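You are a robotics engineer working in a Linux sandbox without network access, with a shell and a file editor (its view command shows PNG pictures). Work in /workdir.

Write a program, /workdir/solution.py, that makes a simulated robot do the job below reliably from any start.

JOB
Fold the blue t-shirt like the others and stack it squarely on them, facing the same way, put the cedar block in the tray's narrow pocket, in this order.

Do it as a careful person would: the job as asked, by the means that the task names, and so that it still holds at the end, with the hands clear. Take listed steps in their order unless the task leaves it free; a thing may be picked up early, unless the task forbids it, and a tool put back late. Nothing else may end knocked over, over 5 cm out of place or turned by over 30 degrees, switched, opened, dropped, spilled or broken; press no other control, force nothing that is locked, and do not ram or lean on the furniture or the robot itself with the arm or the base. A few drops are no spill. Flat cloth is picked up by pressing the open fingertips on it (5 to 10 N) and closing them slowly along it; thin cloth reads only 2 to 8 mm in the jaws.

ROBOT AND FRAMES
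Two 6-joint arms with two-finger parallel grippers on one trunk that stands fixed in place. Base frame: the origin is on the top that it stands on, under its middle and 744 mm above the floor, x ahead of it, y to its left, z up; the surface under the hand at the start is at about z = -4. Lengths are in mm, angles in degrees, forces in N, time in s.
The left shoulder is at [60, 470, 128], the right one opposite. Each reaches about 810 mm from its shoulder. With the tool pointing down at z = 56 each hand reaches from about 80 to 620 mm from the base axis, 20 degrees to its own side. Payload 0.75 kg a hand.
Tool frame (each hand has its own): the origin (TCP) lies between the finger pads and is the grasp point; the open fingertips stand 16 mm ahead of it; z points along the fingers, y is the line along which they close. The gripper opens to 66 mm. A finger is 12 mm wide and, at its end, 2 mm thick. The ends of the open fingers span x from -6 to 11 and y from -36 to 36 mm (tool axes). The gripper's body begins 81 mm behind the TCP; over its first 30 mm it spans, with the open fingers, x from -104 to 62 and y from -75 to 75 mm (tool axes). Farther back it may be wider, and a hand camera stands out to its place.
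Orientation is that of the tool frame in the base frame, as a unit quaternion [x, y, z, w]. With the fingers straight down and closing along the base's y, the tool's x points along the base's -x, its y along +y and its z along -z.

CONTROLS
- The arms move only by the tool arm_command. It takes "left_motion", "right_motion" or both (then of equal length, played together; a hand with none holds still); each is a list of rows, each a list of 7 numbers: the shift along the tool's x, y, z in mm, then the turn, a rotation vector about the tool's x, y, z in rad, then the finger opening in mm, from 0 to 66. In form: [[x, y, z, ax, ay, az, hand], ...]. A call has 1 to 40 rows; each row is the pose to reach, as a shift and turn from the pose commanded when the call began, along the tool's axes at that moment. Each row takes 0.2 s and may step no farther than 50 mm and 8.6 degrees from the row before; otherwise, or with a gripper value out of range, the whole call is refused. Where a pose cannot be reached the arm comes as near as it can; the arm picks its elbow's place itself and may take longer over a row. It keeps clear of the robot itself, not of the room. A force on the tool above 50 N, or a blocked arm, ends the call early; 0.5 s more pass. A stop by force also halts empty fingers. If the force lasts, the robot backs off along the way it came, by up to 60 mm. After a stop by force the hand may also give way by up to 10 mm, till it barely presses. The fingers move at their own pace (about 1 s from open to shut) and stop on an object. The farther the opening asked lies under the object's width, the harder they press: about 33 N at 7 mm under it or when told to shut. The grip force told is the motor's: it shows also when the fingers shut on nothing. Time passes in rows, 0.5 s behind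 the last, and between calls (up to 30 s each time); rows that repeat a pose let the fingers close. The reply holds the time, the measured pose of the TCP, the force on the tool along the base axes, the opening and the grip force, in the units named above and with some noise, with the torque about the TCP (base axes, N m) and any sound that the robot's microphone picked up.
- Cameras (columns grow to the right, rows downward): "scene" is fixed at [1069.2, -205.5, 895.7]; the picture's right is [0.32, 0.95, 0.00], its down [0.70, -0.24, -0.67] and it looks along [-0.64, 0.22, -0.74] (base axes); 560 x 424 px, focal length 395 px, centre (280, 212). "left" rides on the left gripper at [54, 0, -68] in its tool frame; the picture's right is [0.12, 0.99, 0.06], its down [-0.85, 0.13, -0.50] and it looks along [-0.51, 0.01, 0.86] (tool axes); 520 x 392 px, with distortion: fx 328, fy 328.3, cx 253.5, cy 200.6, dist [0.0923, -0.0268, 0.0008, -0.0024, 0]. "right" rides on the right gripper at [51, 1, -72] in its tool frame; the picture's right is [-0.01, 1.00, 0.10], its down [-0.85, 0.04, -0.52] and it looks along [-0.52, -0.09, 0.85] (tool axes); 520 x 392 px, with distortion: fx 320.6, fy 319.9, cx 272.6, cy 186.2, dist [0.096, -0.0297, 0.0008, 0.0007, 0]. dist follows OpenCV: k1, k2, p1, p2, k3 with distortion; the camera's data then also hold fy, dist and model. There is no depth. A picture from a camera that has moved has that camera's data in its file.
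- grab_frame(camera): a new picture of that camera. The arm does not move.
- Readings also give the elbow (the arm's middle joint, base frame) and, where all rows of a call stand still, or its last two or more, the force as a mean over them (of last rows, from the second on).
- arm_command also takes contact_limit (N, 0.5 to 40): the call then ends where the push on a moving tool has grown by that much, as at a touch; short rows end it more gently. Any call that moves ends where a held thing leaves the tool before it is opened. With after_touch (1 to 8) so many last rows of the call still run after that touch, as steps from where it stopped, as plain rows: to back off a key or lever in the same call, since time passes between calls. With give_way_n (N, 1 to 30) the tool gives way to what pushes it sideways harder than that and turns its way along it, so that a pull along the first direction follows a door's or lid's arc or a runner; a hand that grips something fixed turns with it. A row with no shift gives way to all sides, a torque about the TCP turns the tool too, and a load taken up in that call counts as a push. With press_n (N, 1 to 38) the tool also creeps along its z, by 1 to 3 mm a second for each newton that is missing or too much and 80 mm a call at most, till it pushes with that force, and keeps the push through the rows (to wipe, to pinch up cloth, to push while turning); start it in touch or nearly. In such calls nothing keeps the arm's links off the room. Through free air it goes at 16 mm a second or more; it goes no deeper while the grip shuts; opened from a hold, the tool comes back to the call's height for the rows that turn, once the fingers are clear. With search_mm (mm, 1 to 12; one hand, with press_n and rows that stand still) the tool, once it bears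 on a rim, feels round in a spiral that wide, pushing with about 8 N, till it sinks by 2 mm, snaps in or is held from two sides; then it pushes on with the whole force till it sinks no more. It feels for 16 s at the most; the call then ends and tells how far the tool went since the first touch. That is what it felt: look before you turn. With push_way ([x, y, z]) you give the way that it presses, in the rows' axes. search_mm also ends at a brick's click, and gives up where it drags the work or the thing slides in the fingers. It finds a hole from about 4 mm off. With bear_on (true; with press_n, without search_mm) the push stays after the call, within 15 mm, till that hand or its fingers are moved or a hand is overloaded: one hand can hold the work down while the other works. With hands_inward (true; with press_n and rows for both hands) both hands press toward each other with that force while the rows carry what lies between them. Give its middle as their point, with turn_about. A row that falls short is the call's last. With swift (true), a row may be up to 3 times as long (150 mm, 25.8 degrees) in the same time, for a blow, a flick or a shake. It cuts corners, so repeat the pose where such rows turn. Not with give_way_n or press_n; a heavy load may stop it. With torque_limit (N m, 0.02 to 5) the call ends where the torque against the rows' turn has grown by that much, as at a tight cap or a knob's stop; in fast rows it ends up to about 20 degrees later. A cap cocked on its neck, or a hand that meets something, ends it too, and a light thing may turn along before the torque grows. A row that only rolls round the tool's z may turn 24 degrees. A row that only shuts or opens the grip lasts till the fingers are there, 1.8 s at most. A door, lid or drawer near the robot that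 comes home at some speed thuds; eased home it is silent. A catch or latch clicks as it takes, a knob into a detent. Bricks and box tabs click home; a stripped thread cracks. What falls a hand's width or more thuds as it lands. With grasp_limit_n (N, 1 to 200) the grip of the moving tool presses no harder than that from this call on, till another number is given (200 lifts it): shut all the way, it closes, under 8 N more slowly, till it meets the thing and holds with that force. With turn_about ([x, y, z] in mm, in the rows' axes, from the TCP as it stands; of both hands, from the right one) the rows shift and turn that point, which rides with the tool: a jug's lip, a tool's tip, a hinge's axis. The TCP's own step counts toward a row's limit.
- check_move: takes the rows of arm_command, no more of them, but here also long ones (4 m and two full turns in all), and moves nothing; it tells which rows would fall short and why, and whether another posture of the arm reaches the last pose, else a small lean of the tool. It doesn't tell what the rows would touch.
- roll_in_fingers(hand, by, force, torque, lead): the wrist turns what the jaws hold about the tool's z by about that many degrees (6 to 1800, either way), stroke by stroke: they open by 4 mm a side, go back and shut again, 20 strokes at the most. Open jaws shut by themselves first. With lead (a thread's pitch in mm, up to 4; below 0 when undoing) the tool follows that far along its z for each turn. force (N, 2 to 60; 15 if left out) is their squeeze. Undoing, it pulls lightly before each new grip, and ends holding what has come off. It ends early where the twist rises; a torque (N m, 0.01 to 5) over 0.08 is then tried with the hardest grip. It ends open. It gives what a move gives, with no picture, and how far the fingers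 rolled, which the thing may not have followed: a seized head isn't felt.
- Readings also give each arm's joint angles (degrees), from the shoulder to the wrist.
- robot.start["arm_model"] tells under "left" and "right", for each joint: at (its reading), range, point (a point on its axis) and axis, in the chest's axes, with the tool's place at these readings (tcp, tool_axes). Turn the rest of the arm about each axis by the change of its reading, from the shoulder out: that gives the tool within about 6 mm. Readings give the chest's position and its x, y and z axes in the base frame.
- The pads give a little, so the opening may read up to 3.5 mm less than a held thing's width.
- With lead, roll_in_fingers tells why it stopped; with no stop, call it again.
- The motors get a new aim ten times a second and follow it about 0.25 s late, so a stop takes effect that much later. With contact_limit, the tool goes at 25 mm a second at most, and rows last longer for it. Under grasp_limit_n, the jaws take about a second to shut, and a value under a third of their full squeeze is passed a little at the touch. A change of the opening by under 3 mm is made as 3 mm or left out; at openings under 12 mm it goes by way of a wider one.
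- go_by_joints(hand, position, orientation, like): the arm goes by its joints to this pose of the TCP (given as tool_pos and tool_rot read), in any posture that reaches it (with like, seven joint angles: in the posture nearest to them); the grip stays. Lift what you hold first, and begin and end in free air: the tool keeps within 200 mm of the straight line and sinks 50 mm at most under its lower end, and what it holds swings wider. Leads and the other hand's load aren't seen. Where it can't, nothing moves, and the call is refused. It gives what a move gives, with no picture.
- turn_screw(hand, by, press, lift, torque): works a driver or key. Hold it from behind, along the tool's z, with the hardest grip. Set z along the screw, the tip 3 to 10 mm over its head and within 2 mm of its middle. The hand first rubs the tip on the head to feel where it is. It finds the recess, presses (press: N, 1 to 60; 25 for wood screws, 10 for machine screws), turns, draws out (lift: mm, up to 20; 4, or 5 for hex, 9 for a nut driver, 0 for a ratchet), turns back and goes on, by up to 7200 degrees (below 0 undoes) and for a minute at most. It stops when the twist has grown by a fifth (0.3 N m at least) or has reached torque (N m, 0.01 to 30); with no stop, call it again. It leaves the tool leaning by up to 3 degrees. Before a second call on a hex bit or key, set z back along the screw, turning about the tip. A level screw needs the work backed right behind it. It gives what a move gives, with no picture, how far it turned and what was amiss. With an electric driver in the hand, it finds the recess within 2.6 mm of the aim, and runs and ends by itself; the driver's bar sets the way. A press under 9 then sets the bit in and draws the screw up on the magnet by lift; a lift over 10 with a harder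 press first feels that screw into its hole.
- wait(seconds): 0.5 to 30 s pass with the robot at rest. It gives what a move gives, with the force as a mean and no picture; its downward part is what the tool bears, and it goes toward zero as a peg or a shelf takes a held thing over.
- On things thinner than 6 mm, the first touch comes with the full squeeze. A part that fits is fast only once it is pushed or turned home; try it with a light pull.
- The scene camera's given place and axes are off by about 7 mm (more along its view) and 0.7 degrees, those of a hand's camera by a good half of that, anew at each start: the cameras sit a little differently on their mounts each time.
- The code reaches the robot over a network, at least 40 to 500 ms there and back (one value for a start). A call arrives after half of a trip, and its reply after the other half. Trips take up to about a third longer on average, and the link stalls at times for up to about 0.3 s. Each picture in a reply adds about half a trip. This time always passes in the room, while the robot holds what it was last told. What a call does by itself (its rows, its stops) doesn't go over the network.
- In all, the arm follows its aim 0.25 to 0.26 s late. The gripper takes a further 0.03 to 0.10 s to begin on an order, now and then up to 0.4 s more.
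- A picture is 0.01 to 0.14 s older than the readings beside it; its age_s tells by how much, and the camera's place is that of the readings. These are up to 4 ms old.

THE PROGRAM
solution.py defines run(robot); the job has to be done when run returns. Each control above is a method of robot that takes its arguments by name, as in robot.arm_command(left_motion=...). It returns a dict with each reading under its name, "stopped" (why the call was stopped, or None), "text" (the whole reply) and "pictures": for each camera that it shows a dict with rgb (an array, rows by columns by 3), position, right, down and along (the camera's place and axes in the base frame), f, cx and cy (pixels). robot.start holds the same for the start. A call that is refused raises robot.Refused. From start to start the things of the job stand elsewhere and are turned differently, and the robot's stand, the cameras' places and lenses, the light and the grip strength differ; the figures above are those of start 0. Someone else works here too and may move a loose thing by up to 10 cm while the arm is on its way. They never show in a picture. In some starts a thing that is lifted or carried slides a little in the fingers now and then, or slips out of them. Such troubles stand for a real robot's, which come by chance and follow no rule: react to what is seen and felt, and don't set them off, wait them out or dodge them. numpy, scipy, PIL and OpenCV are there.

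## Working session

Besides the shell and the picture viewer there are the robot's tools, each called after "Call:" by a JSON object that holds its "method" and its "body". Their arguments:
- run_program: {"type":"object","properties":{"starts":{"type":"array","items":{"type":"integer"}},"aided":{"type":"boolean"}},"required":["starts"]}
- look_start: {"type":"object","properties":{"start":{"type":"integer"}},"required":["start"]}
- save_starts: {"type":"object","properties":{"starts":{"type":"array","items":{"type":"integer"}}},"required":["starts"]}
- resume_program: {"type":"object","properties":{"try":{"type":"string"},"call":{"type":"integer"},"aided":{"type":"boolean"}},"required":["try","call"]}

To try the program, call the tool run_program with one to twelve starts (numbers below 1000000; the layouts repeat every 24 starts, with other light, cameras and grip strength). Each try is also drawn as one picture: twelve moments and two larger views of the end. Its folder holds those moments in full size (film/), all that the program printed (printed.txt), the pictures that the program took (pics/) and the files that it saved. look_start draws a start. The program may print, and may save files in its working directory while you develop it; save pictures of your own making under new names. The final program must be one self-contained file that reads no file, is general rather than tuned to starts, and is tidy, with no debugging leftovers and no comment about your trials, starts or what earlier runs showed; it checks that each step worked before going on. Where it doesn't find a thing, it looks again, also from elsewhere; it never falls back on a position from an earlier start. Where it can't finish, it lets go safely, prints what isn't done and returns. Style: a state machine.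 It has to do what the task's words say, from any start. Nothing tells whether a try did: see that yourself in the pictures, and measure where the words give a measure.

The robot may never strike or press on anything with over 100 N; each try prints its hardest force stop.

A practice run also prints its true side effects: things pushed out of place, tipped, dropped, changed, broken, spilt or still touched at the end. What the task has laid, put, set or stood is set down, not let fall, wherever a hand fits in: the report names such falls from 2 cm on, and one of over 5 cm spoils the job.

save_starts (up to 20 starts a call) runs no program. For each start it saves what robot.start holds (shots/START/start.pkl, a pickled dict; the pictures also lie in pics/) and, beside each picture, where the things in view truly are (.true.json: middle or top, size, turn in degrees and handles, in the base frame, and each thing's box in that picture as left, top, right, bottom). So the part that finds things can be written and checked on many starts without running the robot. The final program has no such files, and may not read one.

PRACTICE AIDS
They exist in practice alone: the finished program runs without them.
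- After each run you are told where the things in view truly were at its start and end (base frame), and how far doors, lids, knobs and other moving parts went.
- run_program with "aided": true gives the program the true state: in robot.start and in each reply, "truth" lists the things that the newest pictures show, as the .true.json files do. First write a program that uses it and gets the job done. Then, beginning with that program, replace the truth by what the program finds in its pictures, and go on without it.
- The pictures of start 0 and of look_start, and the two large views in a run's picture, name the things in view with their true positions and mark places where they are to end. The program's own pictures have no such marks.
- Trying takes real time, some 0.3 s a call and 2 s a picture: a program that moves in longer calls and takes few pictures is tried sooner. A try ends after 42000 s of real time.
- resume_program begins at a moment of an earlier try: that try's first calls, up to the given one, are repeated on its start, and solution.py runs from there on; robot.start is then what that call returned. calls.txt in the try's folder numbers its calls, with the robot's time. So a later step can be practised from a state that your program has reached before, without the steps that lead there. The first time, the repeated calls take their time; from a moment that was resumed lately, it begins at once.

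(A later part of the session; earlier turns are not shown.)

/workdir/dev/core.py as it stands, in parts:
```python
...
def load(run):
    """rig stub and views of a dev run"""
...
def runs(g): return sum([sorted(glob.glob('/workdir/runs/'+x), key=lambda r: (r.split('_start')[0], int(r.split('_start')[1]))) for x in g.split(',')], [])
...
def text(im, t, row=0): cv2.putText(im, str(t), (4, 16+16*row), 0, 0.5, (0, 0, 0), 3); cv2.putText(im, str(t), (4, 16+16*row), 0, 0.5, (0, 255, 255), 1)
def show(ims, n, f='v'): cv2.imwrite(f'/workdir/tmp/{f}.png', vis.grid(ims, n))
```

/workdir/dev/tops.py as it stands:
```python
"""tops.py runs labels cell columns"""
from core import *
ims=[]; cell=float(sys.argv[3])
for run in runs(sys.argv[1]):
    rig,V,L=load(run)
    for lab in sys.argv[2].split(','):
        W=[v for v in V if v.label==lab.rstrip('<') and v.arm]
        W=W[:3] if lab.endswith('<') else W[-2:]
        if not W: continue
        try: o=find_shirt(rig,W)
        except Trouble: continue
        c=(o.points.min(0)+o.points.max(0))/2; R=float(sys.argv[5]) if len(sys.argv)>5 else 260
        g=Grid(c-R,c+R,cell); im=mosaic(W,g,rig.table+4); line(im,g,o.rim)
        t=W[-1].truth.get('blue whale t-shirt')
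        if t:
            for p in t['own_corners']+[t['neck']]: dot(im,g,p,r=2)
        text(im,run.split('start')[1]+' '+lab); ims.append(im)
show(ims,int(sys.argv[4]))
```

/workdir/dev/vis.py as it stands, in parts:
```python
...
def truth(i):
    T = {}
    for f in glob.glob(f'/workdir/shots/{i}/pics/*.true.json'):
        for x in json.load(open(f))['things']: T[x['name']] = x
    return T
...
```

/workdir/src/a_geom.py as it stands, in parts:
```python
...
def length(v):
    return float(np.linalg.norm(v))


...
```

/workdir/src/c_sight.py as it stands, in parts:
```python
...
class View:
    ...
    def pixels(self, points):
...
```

View /workdir/tmp/v.png

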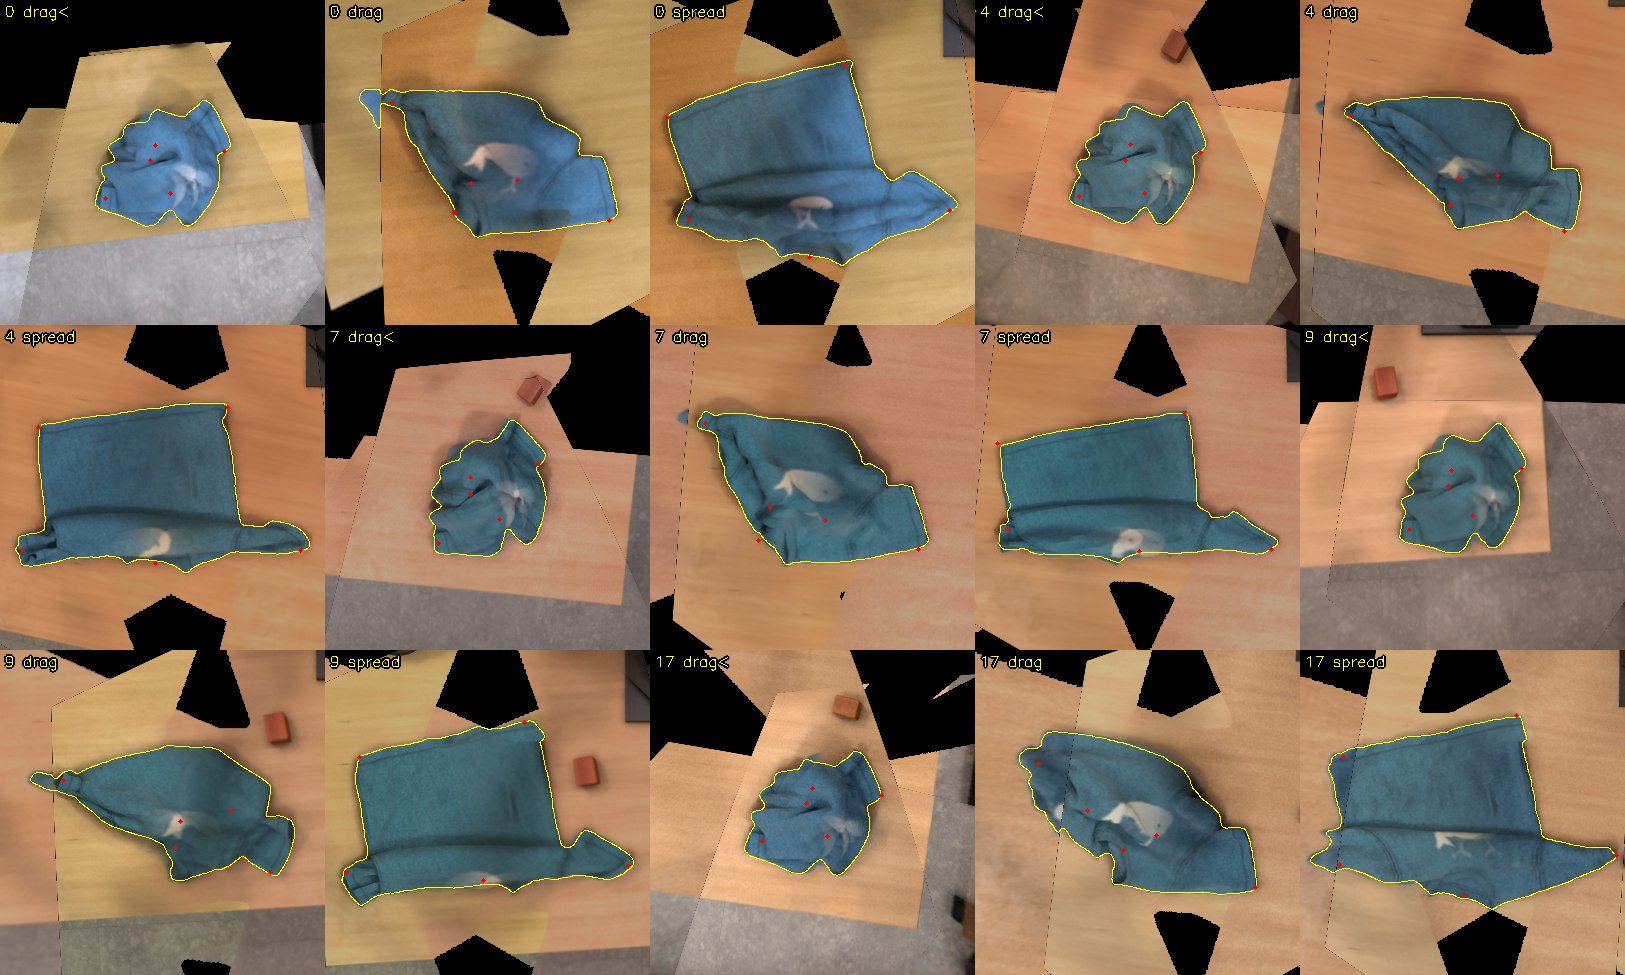

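Call:
{"method": "run_program", "body": {"starts": [0,1,3,4,7,13,14,18,20,21], "aided": true}}

```text
start 0: the program ran to its end; ended at 165 s after 108 calls; force stops 0; side effects: none; picture: runs/013_start0/film.png
truly, at the start (base frame, mm): blue whale t-shirt middle [613.0, 427.0, 26.0], its own corners (two of the hem, then the upper outer ends) [[581.0, 417.0, 4.0], [606.0, 409.0, -3.0], [667.0, 338.0, -3.0], [591.0, 528.0, -3.0]], the middle of its top edge [658.0, 442.0, -3.0], 21% lying open; cedar block middle [403.0, 456.0, 7.0], turned -170.0 degrees; tray's narrow pocket top [443.0, -392.0, 1.0], turned 113.0 degrees; bamboo wardrobe tray middle [557.0, -343.0, 4.0], turned 113.0 degrees; folded green t-shirt middle [608.0, -343.0, 30.0]; folded yellow t-shirt middle [590.0, -328.0, 10.0]
truly, at the end (base frame, mm): blue whale t-shirt middle [543.0, -343.0, 58.0], its own corners (two of the hem, then the upper outer ends) [[542.0, -343.0, 41.0], [533.0, -319.0, 40.0], [458.0, -310.0, 24.0], [456.0, -323.0, 4.0]], the middle of its top edge [467.0, -366.0, 32.0], 22% lying open; cedar block middle [403.0, 456.0, 7.0], turned -170.0 degrees; folded green t-shirt middle [609.0, -343.0, 29.0]; folded yellow t-shirt middle [590.0, -328.0, 10.0]; bamboo wardrobe tray middle [557.0, -343.0, 4.0], turned 113.0 degrees

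start 1: the program ran to its end; ended at 162 s after 108 calls; force stops 0; side effects: none; picture: runs/013_start1/film.png
truly, at the start (base frame, mm): blue whale t-shirt middle [586.0, 343.0, 25.0], its own corners (two of the hem, then the upper outer ends) [[553.0, 335.0, 3.0], [578.0, 326.0, -4.0], [637.0, 253.0, -5.0], [567.0, 445.0, -4.0]], the middle of its top edge [631.0, 357.0, -4.0], 21% lying open; cedar block middle [399.0, 393.0, 6.0], turned -162.0 degrees; tray's narrow pocket top [235.0, -319.0, -1.0], turned 88.0 degrees; folded green t-shirt middle [395.0, -324.0, 29.0]; folded yellow t-shirt middle [397.0, -322.0, 9.0]; bamboo wardrobe tray middle [361.0, -322.0, 2.0], turned 88.0 degrees
truly, at the end (base frame, mm): blue whale t-shirt middle [371.0, -308.0, 61.0], its own corners (two of the hem, then the upper outer ends) [[324.0, -264.0, 42.0], [361.0, -283.0, 45.0], [283.0, -277.0, 56.0], [315.0, -245.0, 39.0]], the middle of its top edge [252.0, -334.0, 28.0], 21% lying open; cedar block middle [399.0, 393.0, 6.0], turned -162.0 degrees; tray's narrow pocket top [235.0, -319.0, -1.0], turned 88.0 degrees; folded green t-shirt middle [395.0, -324.0, 28.0]; folded yellow t-shirt middle [397.0, -322.0, 9.0]; bamboo wardrobe tray middle [361.0, -322.0, 2.0], turned 88.0 degrees

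start 3: the program ran to its end; ended at 175 s after 108 calls; force stops 0; side effects: none; picture: runs/013_start3/film.png
truly, at the start (base frame, mm): blue whale t-shirt middle [405.0, 506.0, 22.0], its own corners (two of the hem, then the upper outer ends) [[376.0, 488.0, 0.0], [403.0, 487.0, -7.0], [480.0, 434.0, -7.0], [356.0, 597.0, -7.0]], the middle of its top edge [444.0, 532.0, -7.0], 22% lying open; cedar block middle [215.0, 395.0, 3.0], turned -7.0 degrees; tray's narrow pocket top [382.0, -286.0, -3.0], turned 67.0 degrees; folded green t-shirt middle [525.0, -346.0, 26.0]; bamboo wardrobe tray middle [495.0, -333.0, 0.0], turned 67.0 degrees; folded yellow t-shirt middle [528.0, -345.0, 6.0]
truly, at the end (base frame, mm): blue whale t-shirt middle [495.0, -306.0, 55.0], its own corners (two of the hem, then the upper outer ends) [[425.0, -331.0, 38.0], [499.0, -261.0, 44.0], [433.0, -207.0, 6.0], [377.0, -344.0, -2.0]], the middle of its top edge [447.0, -281.0, 37.0], 24% lying open; cedar block middle [215.0, 395.0, 3.0], turned -7.0 degrees; tray's narrow pocket top [382.0, -286.0, -3.0], turned 67.0 degrees; folded green t-shirt middle [525.0, -346.0, 26.0]; folded yellow t-shirt middle [528.0, -345.0, 6.0]; bamboo wardrobe tray middle [495.0, -333.0, 0.0], turned 67.0 degrees

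start 4: the program ran to its end; ended at 155 s after 108 calls; force stops 0; side effects: none; picture: runs/013_start4/film.png
truly, at the start (base frame, mm): blue whale t-shirt middle [507.0, 362.0, 27.0], its own corners (two of the hem, then the upper outer ends) [[475.0, 353.0, 5.0], [500.0, 344.0, -2.0], [559.0, 271.0, -2.0], [488.0, 464.0, -2.0]], the middle of its top edge [553.0, 375.0, -2.0], 21% lying open; cedar block middle [326.0, 426.0, 7.0], turned -29.0 degrees; tray's narrow pocket top [164.0, -270.0, 1.0], turned 86.0 degrees; folded green t-shirt middle [321.0, -283.0, 31.0]; folded yellow t-shirt middle [323.0, -280.0, 11.0]; bamboo wardrobe tray middle [288.0, -279.0, 4.0], turned 86.0 degrees
truly, at the end (base frame, mm): blue whale t-shirt middle [277.0, -267.0, 64.0], its own corners (two of the hem, then the upper outer ends) [[286.0, -286.0, 41.0], [263.0, -235.0, 42.0], [221.0, -238.0, 60.0], [238.0, -206.0, 47.0]], the middle of its top edge [209.0, -290.0, 42.0], 19% lying open; cedar block middle [326.0, 426.0, 7.0], turned -29.0 degrees; tray's narrow pocket top [164.0, -270.0, 1.0], turned 86.0 degrees; folded green t-shirt middle [321.0, -283.0, 30.0]; folded yellow t-shirt middle [323.0, -280.0, 11.0]; bamboo wardrobe tray middle [288.0, -279.0, 4.0], turned 86.0 degrees

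start 7: the program ran to its end; ended at 167 s after 108 calls; force stops 0; side effects: none; picture: runs/013_start7/film.png
truly, at the start (base frame, mm): blue whale t-shirt middle [611.0, 355.0, 28.0], its own corners (two of the hem, then the upper outer ends) [[582.0, 336.0, 6.0], [609.0, 335.0, -1.0], [688.0, 285.0, -2.0], [560.0, 445.0, -1.0]], the middle of its top edge [649.0, 382.0, -1.0], 21% lying open; cedar block middle [449.0, 430.0, 8.0], turned 146.0 degrees; tray's narrow pocket top [327.0, -396.0, 2.0], turned 88.0 degrees
truly, at the end (base frame, mm): blue whale t-shirt middle [427.0, -393.0, 55.0], its own corners (two of the hem, then the upper outer ends) [[402.0, -433.0, 42.0], [400.0, -304.0, 43.0], [353.0, -370.0, 16.0], [352.0, -362.0, 3.0]], the middle of its top edge [344.0, -401.0, 11.0], 24% lying open; cedar block middle [449.0, 430.0, 8.0], turned 146.0 degrees; tray's narrow pocket top [327.0, -396.0, 2.0], turned 88.0 degrees; folded green t-shirt middle [478.0, -402.0, 31.0]; folded yellow t-shirt middle [480.0, -399.0, 12.0]; bamboo wardrobe tray middle [446.0, -400.0, 5.0], turned 88.0 degrees

start 13: the program ran to its end; ended at 193 s after 108 calls; force stops 0; side effects: none; picture: runs/013_start13/film.png
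truly, at the start (base frame, mm): blue whale t-shirt middle [484.0, 461.0, 24.0], its own corners (two of the hem, then the upper outer ends) [[453.0, 447.0, 2.0], [479.0, 443.0, -5.0], [549.0, 380.0, -5.0], [449.0, 559.0, -5.0]], the middle of its top edge [526.0, 482.0, -5.0], 21% lying open; cedar block middle [335.0, 424.0, 5.0], turned 54.0 degrees; tray's narrow pocket top [468.0, -338.0, -2.0], turned 71.0 degrees; folded green t-shirt middle [610.0, -388.0, 28.0]; bamboo wardrobe tray middle [580.0, -376.0, 1.0], turned 71.0 degrees; folded yellow t-shirt middle [613.0, -386.0, 8.0]
truly, at the end (base frame, mm): blue whale t-shirt middle [590.0, -356.0, 64.0], its own corners (two of the hem, then the upper outer ends) [[507.0, -371.0, 39.0], [597.0, -353.0, 37.0], [540.0, -346.0, 43.0], [488.0, -336.0, 0.0]], the middle of its top edge [512.0, -322.0, 56.0], 21% lying open; cedar block middle [335.0, 424.0, 5.0], turned 54.0 degrees; tray's narrow pocket top [468.0, -338.0, -2.0], turned 71.0 degrees; folded green t-shirt middle [610.0, -388.0, 27.0]; folded yellow t-shirt middle [613.0, -386.0, 8.0]; bamboo wardrobe tray middle [580.0, -376.0, 1.0], turned 71.0 degrees

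start 14: the program ran to its end; ended at 179 s after 108 calls; force stops 0; side effects: none; picture: runs/013_start14/film.png
truly, at the start (base frame, mm): blue whale t-shirt middle [610.0, 398.0, 22.0], its own corners (two of the hem, then the upper outer ends) [[577.0, 390.0, 0.0], [602.0, 380.0, -7.0], [660.0, 307.0, -7.0], [592.0, 500.0, -7.0]], the middle of its top edge [655.0, 411.0, -7.0], 21% lying open; cedar block middle [409.0, 403.0, 3.0], turned -41.0 degrees; tray's narrow pocket top [292.0, -483.0, -3.0], turned 117.0 degrees
truly, at the end (base frame, mm): blue whale t-shirt middle [376.0, -419.0, 56.0], its own corners (two of the hem, then the upper outer ends) [[375.0, -440.0, 38.0], [313.0, -363.0, 31.0], [295.0, -399.0, 0.0], [334.0, -416.0, 38.0]], the middle of its top edge [308.0, -474.0, 35.0], 20% lying open; cedar block middle [409.0, 403.0, 3.0], turned -41.0 degrees; tray's narrow pocket top [292.0, -483.0, -3.0], turned 117.0 degrees; folded green t-shirt middle [436.0, -409.0, 25.0]; folded yellow t-shirt middle [437.0, -406.0, 6.0]; bamboo wardrobe tray middle [405.0, -424.0, 0.0], turned 117.0 degrees

start 18: the program ran to its end; ended at 173 s after 108 calls; force stops 0; side effects: none; picture: runs/013_start18/film.png
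truly, at the start (base frame, mm): blue whale t-shirt middle [504.0, 247.0, 21.0], its own corners (two of the hem, then the upper outer ends) [[471.0, 253.0, -1.0], [490.0, 234.0, -8.0], [513.0, 143.0, -8.0], [529.0, 347.0, -8.0]], the middle of its top edge [551.0, 241.0, -8.0], 22% lying open; cedar block middle [290.0, 323.0, 1.0], turned -166.0 degrees; tray's narrow pocket top [230.0, -559.0, -5.0], turned 107.0 degrees
truly, at the end (base frame, mm): blue whale t-shirt middle [331.0, -492.0, 58.0], its own corners (two of the hem, then the upper outer ends) [[312.0, -524.0, 53.0], [358.0, -469.0, 51.0], [276.0, -479.0, 48.0], [306.0, -465.0, 34.0]], the middle of its top edge [277.0, -474.0, 35.0], 21% lying open; cedar block middle [290.0, 323.0, 1.0], turned -166.0 degrees; folded green t-shirt middle [369.0, -520.0, 24.0]; folded yellow t-shirt middle [370.0, -517.0, 5.0]; bamboo wardrobe tray middle [341.0, -526.0, -2.0], turned 107.0 degrees

start 20: the program ran to its end; ended at 170 s after 108 calls; force stops 0; side effects: none; picture: runs/013_start20/film.png
truly, at the start (base frame, mm): blue whale t-shirt middle [381.0, 499.0, 28.0], its own corners (two of the hem, then the upper outer ends) [[355.0, 477.0, 6.0], [381.0, 480.0, -1.0], [466.0, 439.0, -1.0], [320.0, 583.0, 0.0]], the middle of its top edge [416.0, 530.0, 0.0], 21% lying open; cedar block middle [171.0, 365.0, 9.0], turned -90.0 degrees; tray's narrow pocket top [309.0, -424.0, 3.0], turned 102.0 degrees; folded green t-shirt middle [466.0, -400.0, 32.0]; folded yellow t-shirt middle [468.0, -397.0, 13.0]; bamboo wardrobe tray middle [430.0, -399.0, 6.0], turned 102.0 degrees
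truly, at the end (base frame, mm): blue whale t-shirt middle [418.0, -378.0, 61.0], its own corners (two of the hem, then the upper outer ends) [[412.0, -419.0, 42.0], [407.0, -370.0, 43.0], [370.0, -341.0, 43.0], [355.0, -311.0, 4.0]], the middle of its top edge [331.0, -394.0, 37.0], 23% lying open; cedar block middle [171.0, 365.0, 9.0], turned -90.0 degrees; tray's narrow pocket top [309.0, -424.0, 3.0], turned 102.0 degrees; folded green t-shirt middle [466.0, -400.0, 32.0]; folded yellow t-shirt middle [468.0, -397.0, 12.0]; bamboo wardrobe tray middle [430.0, -399.0, 6.0], turned 102.0 degrees

start 21: the program ran to its end; ended at 191 s after 108 calls; force stops 0; side effects: none; picture: runs/013_start21/film.png
truly, at the start (base frame, mm): blue whale t-shirt middle [593.0, 334.0, 26.0], its own corners (two of the hem, then the upper outer ends) [[562.0, 321.0, 4.0], [588.0, 315.0, -3.0], [655.0, 250.0, -3.0], [561.0, 432.0, -3.0]], the middle of its top edge [636.0, 353.0, -3.0], 21% lying open; cedar block middle [419.0, 431.0, 7.0], turned -179.0 degrees; tray's narrow pocket top [323.0, -448.0, 1.0], turned 90.0 degrees
truly, at the end (base frame, mm): blue whale t-shirt middle [449.0, -438.0, 58.0], its own corners (two of the hem, then the upper outer ends) [[400.0, -399.0, 41.0], [411.0, -419.0, 49.0], [377.0, -449.0, 56.0], [393.0, -394.0, 43.0]], the middle of its top edge [333.0, -468.0, 30.0], 22% lying open; cedar block middle [419.0, 431.0, 7.0], turned -179.0 degrees; tray's narrow pocket top [323.0, -448.0, 1.0], turned 90.0 degrees; folded green t-shirt middle [479.0, -452.0, 30.0]; folded yellow t-shirt middle [481.0, -450.0, 11.0]; bamboo wardrobe tray middle [457.0, -447.0, 4.0], turned 90.0 degrees
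```

```bash
cd /workdir; for d in runs/013*; do grep '^\[' $d/dev.txt | tail -1; grep half $d/dev.txt; done | paste - -; python3 dev/tops.py '013*' 'spread,relay,sides' 1.85 6
```

```text
[106] stack rows=18 t=164.6 real=1154   	half 182.78511089668197 361.57022179336394
[106] stack rows=18 t=161.4 real=1130   	half 164.00757635938447 324.01515271876895
[106] stack rows=18 t=192.2 real=1240   	half 161.0 310.02885707964987
[106] stack rows=19 t=178.3 real=1274   	half 173.52841902482731 343.05683804965463
[106] stack rows=18 t=172.3 real=1139   	half 161.0 237.90804365529385
[106] stack rows=18 t=169.3 real=1057   	half 164.02309106623466 324.0461821324693
[106] stack rows=18 t=190.3 real=1250   	half 163.1823179699005 322.364635939801
[106] stack rows=18 t=174.6 real=1318   	half 161.0 279.123185665125
[106] stack rows=18 t=154.4 real=1022   	half 176.82296664645386 349.6459332929077
[106] stack rows=18 t=166.3 real=1191   	half 162.74244545042703 321.48489090085405
```

View /workdir/tmp/v.png

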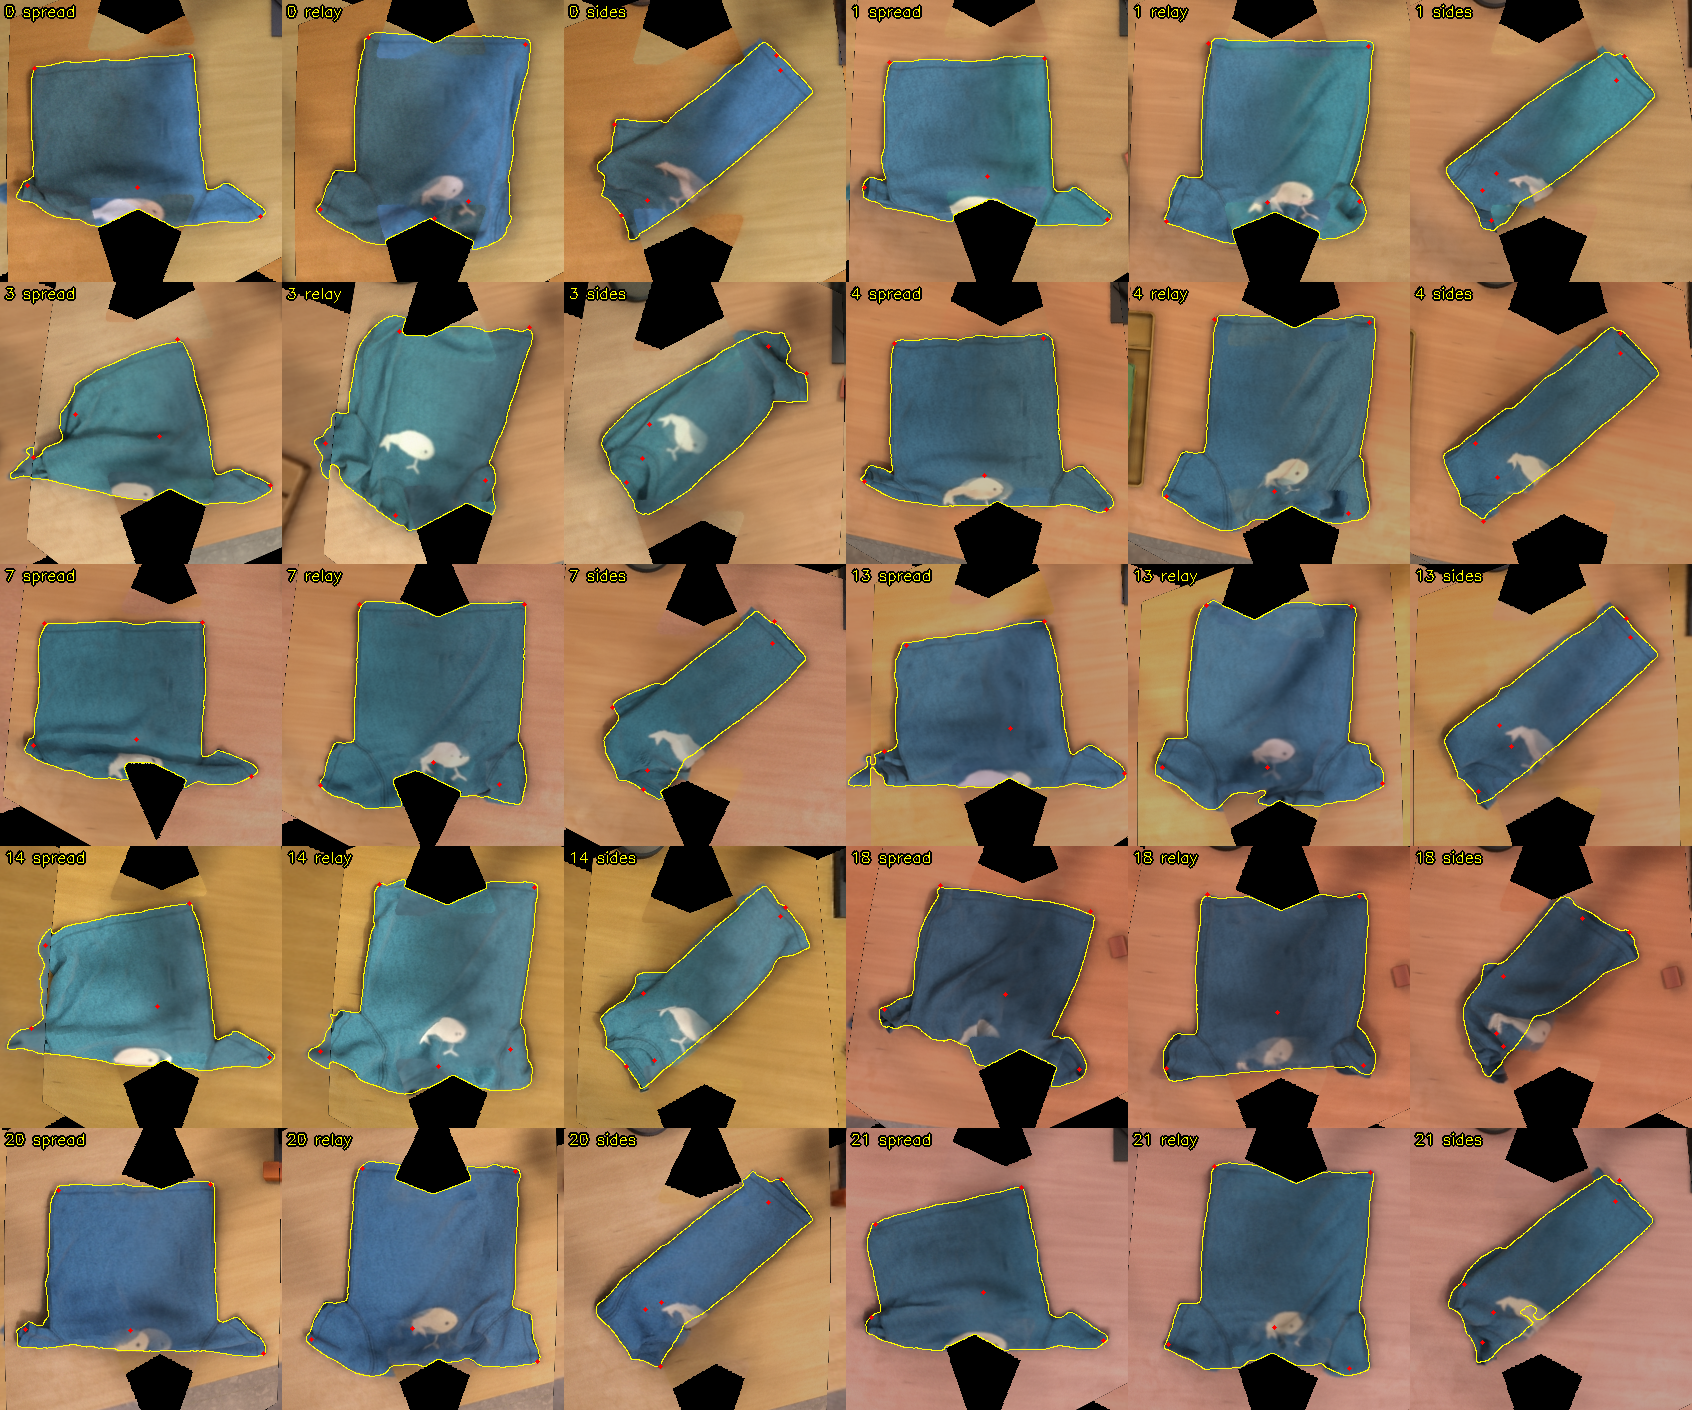

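```bash
cd /workdir && cat > dev/crops.py <<'E'
"""crops.py runs labels [size] [columns] [slice]: scene pictures cropped round the shirt"""
from core import *
ims=[]; S=int(sys.argv[3]) if len(sys.argv)>3 else 280
for run in runs(sys.argv[1]):
    rig,V,L=load(run); W=[v for v in V if v.label in sys.argv[2].split(',') and not v.arm]
    if len(sys.argv)>5: W=[W[int(i)] for i in sys.argv[5].split(',') if int(i)<len(W)]
    for v in W:
        t=v.truth.get('blue whale t-shirt'); c=np.array(t['centre']) if t else np.array([330,50,50.])
        u=v.pixels(c); r=290*v.lens[0,0]/length(c-v.position); k=S/2/r
        im=cv2.warpAffine(v.rgb[...,::-1].astype(np.uint8),np.array([[k,0,S/2-k*u[0]],[0,k,S/2-k*u[1]]]),(S,S),flags=cv2.INTER_CUBIC)
        text(im,f"{run.split('start')[1]} {v.label} {v.n}"); ims.append(im)
show(ims,int(sys.argv[4]) if len(sys.argv)>4 else 1700//S)
E
python3 dev/crops.py 013_start4,013_start0,013_start7,013_start21 relay,sides,stack 280 6 1,4,5,8,9,10; sed -n '/== relay/,$p' runs/013_start4/dev.txt | sed -E "s/'corners.*'top_z/'top_z/; s/\.0([],])/\1/g" | cut -c1-200
```

```text
== relay 68
    truth {'centre': [394, 117, 4], 'top_z': 35, 'own_corners': [[192, 240, -2], [201, -36, -2], [457, -92, 6], [508, 356, 4]], 'lies_open': 0.69, 'neck': [445, 131, -2]}
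[70] relay rows=8 t=91.3 real=320   
    l [203.6 226.2  34.5] d=[ 1.   1.8 -2.3] yaw=-88 lean=[0. 0.] F=[1.7, -0.3, 1.9] w=36.4 g=0.0
    r [209.7 -21.3  41.2] d=[-0.8 -1.6  4.4] yaw=92 lean=[0. 0.] F=[0.7, 0.6, 1.3] w=35.6 g=0.0
[71] relay rows=2 t=92.2 real=323   
    l [202.7 224.5   8. ] d=[ 0.2  0.2 -0.8] yaw=-88 lean=[0. 0.] F=[0.3, 0.4, 2.8] w=36.4 g=0.2
    r [210.1 -20.1   9.2] d=[-0.4 -0.4  0.4] yaw=92 lean=[0. 0.] F=[0.3, 0.1, 1.4] w=35.6 g=0.1
[72] relay rows=6 t=94.4 real=346 {'press_n': 6.0}  
    l [204.2 222.4  -0.5] d=[ 1.6 -2.  -9.3] yaw=-88 lean=[0. 0.] F=[0.4, -0.1, 7.1] w=3.1 g=33.0
    r [213.7 -17.6  -1.2] d=[  3.3   2.1 -10. ] yaw=92 lean=[0. 0.] F=[0.5, -0.6, 10.6] w=2.9 g=33.1
[73] relay rows=15 t=98.0 real=387   
    l [536.6 152.4 380.2] d=[-3.4  0.3 -2.6] yaw=-90 lean=[ 39. -26.] F=[-6, 4, -5.7] w=3.1 g=32.6
    r [541.7 -93.5 380.2] d=[ 1.7 -1.5 -2.6] yaw=90 lean=[42. 33.] F=[-7.2, -5.6, -5.6] w=2.9 g=33.2
    truth {'centre': [564, 33, 175], 'top_z': 396, 'own_corners': [[539, 169, 371], [544, -111, 375], [603, -154, 60], [565, 162, 39]], 'lies_open': 0.18, 'neck': [511, 40, -2]}
[75] relay rows=19 t=102.8 real=433   
    l [148.7 230.3  93. ] d=[-1.3 -1.8  3.2] yaw=-90 lean=[0. 0.] F=[1.1, 0.3, -2.9] w=35.9 g=0.0
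    r [150.1  -7.3  88.7] d=[ 0.1  4.8 -1.1] yaw=90 lean=[0. 0.] F=[0.5, 0.4, -2.9] w=35.6 g=0.1
[76] relay rows=7 t=104.8 real=435   
    l [318.  317.5 288.3] d=[-2.  -2.5  0.5] yaw=-90 lean=[0. 0.] F=[-4.3, 0.9, -2.8] w=65.5 g=0.1
    r [ 320.6 -141.8  289.1] d=[ 0.6 -1.8  1.3] yaw=90 lean=[0. 0.] F=[-4.7, -5.4, -3.5] w=66.0 g=0.1
    truth {'centre': [366, 93, 3], 'top_z': 33, 'own_corners': [[150, 251, -2], [144, -37, 7], [471, -125, 2], [502, 212, -2]], 'lies_open': 0.79, 'neck': [462, 74, -2]}
== sides 79
    truth {'centre': [366, 93, 3], 'top_z': 33, 'own_corners': [[150, 251, -2], [144, -37, 7], [471, -125, 2], [502, 212, -2]], 'lies_open': 0.79, 'neck': [462, 74, -2]}
[83] sides rows=15 t=109.5 real=441   
    l [151.4  33.7  37.6] d=[-2.  -0.3  0.8] yaw=-8 lean=[0. 0.] F=[-0.3, -0.1, 1.5] w=35.6 g=0.0
    r [497.7 -16.1  39.9] d=[ 3.9 -0.3  3.1] yaw=2 lean=[24.  1.] F=[-3.4, -5.5, 2.1] w=35.1 g=0.1
[84] sides rows=2 t=110.5 real=443   
    l [151.8  33.8   7.8] d=[-1.6 -0.1 -1. ] yaw=-8 lean=[0. 0.] F=[-0.9, -0.2, 1.8] w=35.6 g=0.1
    r [493.9 -18.4   6.3] d=[ 0.  -2.6 -2.5] yaw=2 lean=[24.  1.] F=[0.8, 0.7, 1.1] w=35.1 g=0.1
[85] sides rows=6 t=117.1 real=533 {'press_n': 6.0}  
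    l [152.4  32.9  -0.4] d=[-1.1 -1.  -9.2] yaw=-8 lean=[0. 0.] F=[-0.7, 2.8, 7.6] w=5.5 g=3.7
    r [499.1 -12.1   2.8] d=[ 5.3  3.7 -6. ] yaw=2 lean=[24.  1.] F=[-6, -7, 7.5] w=2.9 g=32.4
half 176.82296664645386 349.6459332929077
[86] sides rows=14 t=120.7 real=588   
    l [102.2 181.7 284.6] d=[2.5 0.5 1.8] yaw=-50 lean=[0. 0.] F=[0.3, -3.8, 3.1] w=3.4 g=32.9
    r [322.5 -87.6 312.7] d=[-4.5  2.2 -5.1] yaw=-50 lean=[ 7. 11.] F=[6.1, 6.8, 4.9] w=2.9 g=33.3
    truth {'centre': [243, 21, 178], 'top_z': 322, 'own_corners': [[96, 200, 54], [93, 165, 230], [302, -83, 224], [341, -36, -2]], 'lies_open': 0.17, 'neck': [340, -126, 176]}
[88] sides rows=7 t=122.7 real=615   
    l [272.6 324.4 103.6] d=[2.8 0.5 0.8] yaw=-50 lean=[0. 0.] F=[0.9, 0.6, 1.1] w=3.4 g=32.9
    r [498.8  62.5 136.4] d=[-6.8  2.5 -1.4] yaw=-50 lean=[26. 31.] F=[-6.4, -8.7, -2] w=2.9 g=32.6
    truth {'centre': [365, 122, 43], 'top_z': 145, 'own_corners': [[139, 233, 2], [258, 300, 53], [463, 40, 58], [342, -35, -2]], 'lies_open': 0.54, 'neck': [498, -5, 20]}
[90] sides rows=11 t=125.6 real=660   
    l [ 99.9 179.8  78.7] d=[ 0.1 -1.4  0.9] yaw=-50 lean=[27. 22.] F=[-0.7, -0.8, -3.3] w=24.2 g=0.1
    r [310.8 -97.7  74.6] d=[-4.   2.3 -3.3] yaw=-50 lean=[27. 22.] F=[2.4, 4.2, -2.1] w=23.7 g=0.0
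[91] sides rows=20 t=130.1 real=664   
    l [302.6 330.  290.3] d=[2.6 0.  2.5] yaw=-90 lean=[0. 0.] F=[-2.5, 1.2, -2.2] w=64.0 g=0.0
    r [ 295.7 -127.7  286.9] d=[-4.3  2.3 -0.9] yaw=90 lean=[0. 0.] F=[-4.7, -4.6, -4.7] w=63.7 g=0.1
    truth {'centre': [310, 76, 7], 'top_z': 32, 'own_corners': [[137, 232, 4], [174, 232, 3], [403, 4, 9], [340, -36, -3]], 'lies_open': 0.41, 'neck': [486, -22, 2]}
== stack 94
    truth {'centre': [310, 76, 7], 'top_z': 32, 'own_corners': [[137, 232, 4], [174, 232, 3], [403, 4, 9], [340, -36, -3]], 'lies_open': 0.41, 'neck': [486, -22, 2]}
[98] stack rows=10 t=133.3 real=669   
    l [330.6 438.4 260. ] d=[ 0.6 -1.6  2.2] yaw=-20 lean=[0. 0.] F=[0.9, -1, 2.6] w=64.0 g=0.2
[99] stack rows=10 t=136.0 real=671   
    r [303.1  98.1  37.3] d=[-0.3  0.4  0.5] yaw=38 lean=[13. 10.] F=[-2.8, -8.8, -0.7] w=43.4 g=0.0
[100] stack rows=2 t=137.0 real=675   
    r [304.4  99.   10.3] d=[1.  1.4 1.5] yaw=38 lean=[13. 10.] F=[0.6, 0.7, 2.5] w=43.4 g=0.0
[101] stack rows=6 t=143.5 real=814 {'press_n': 8.0}  
    r [307.6 104.9   2.8] d=[ 4.2  7.2 -6. ] yaw=38 lean=[13. 10.] F=[-3.1, -5, 9.5] w=4.2 g=6.5
[102] stack rows=8 t=145.7 real=854   
    r [303.2  98.7 280.4] d=[-0.2  1.1 -7.4] yaw=38 lean=[16. 37.] F=[0.3, 1.6, -2.7] w=3.9 g=5.5
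    truth {'centre': [310, 98, 146], 'top_z': 290, 'own_corners': [[368, 136, 25], [270, 126, 78], [313, 94, 93], [283, 106, 3]], 'lies_open': 0.12, 'neck': [359, 77, 66]}
[104] stack rows=19 t=150.2 real=935   
    r [ 209.6 -275.   282.4] d=[ 0.8 -1.8 -0.4] yaw=-94 lean=[0. 0.] F=[2.6, 3.8, 2.2] w=3.9 g=5.6
[106] stack rows=18 t=154.4 real=1022   
    r [ 373.3 -287.   294.9] d=[-0.2 -2.3 -2.9] yaw=-94 lean=[0. 0.] F=[1.4, -0.2, -1.6] w=66.0 g=0.0
    truth {'centre': [277, -267, 64], 'top_z': 105, 'own_corners': [[286, -286, 41], [263, -235, 42], [221, -238, 60], [238, -206, 47]], 'lies_open': 0.19, 'neck': [209, -290, 42]}
== end 108
```

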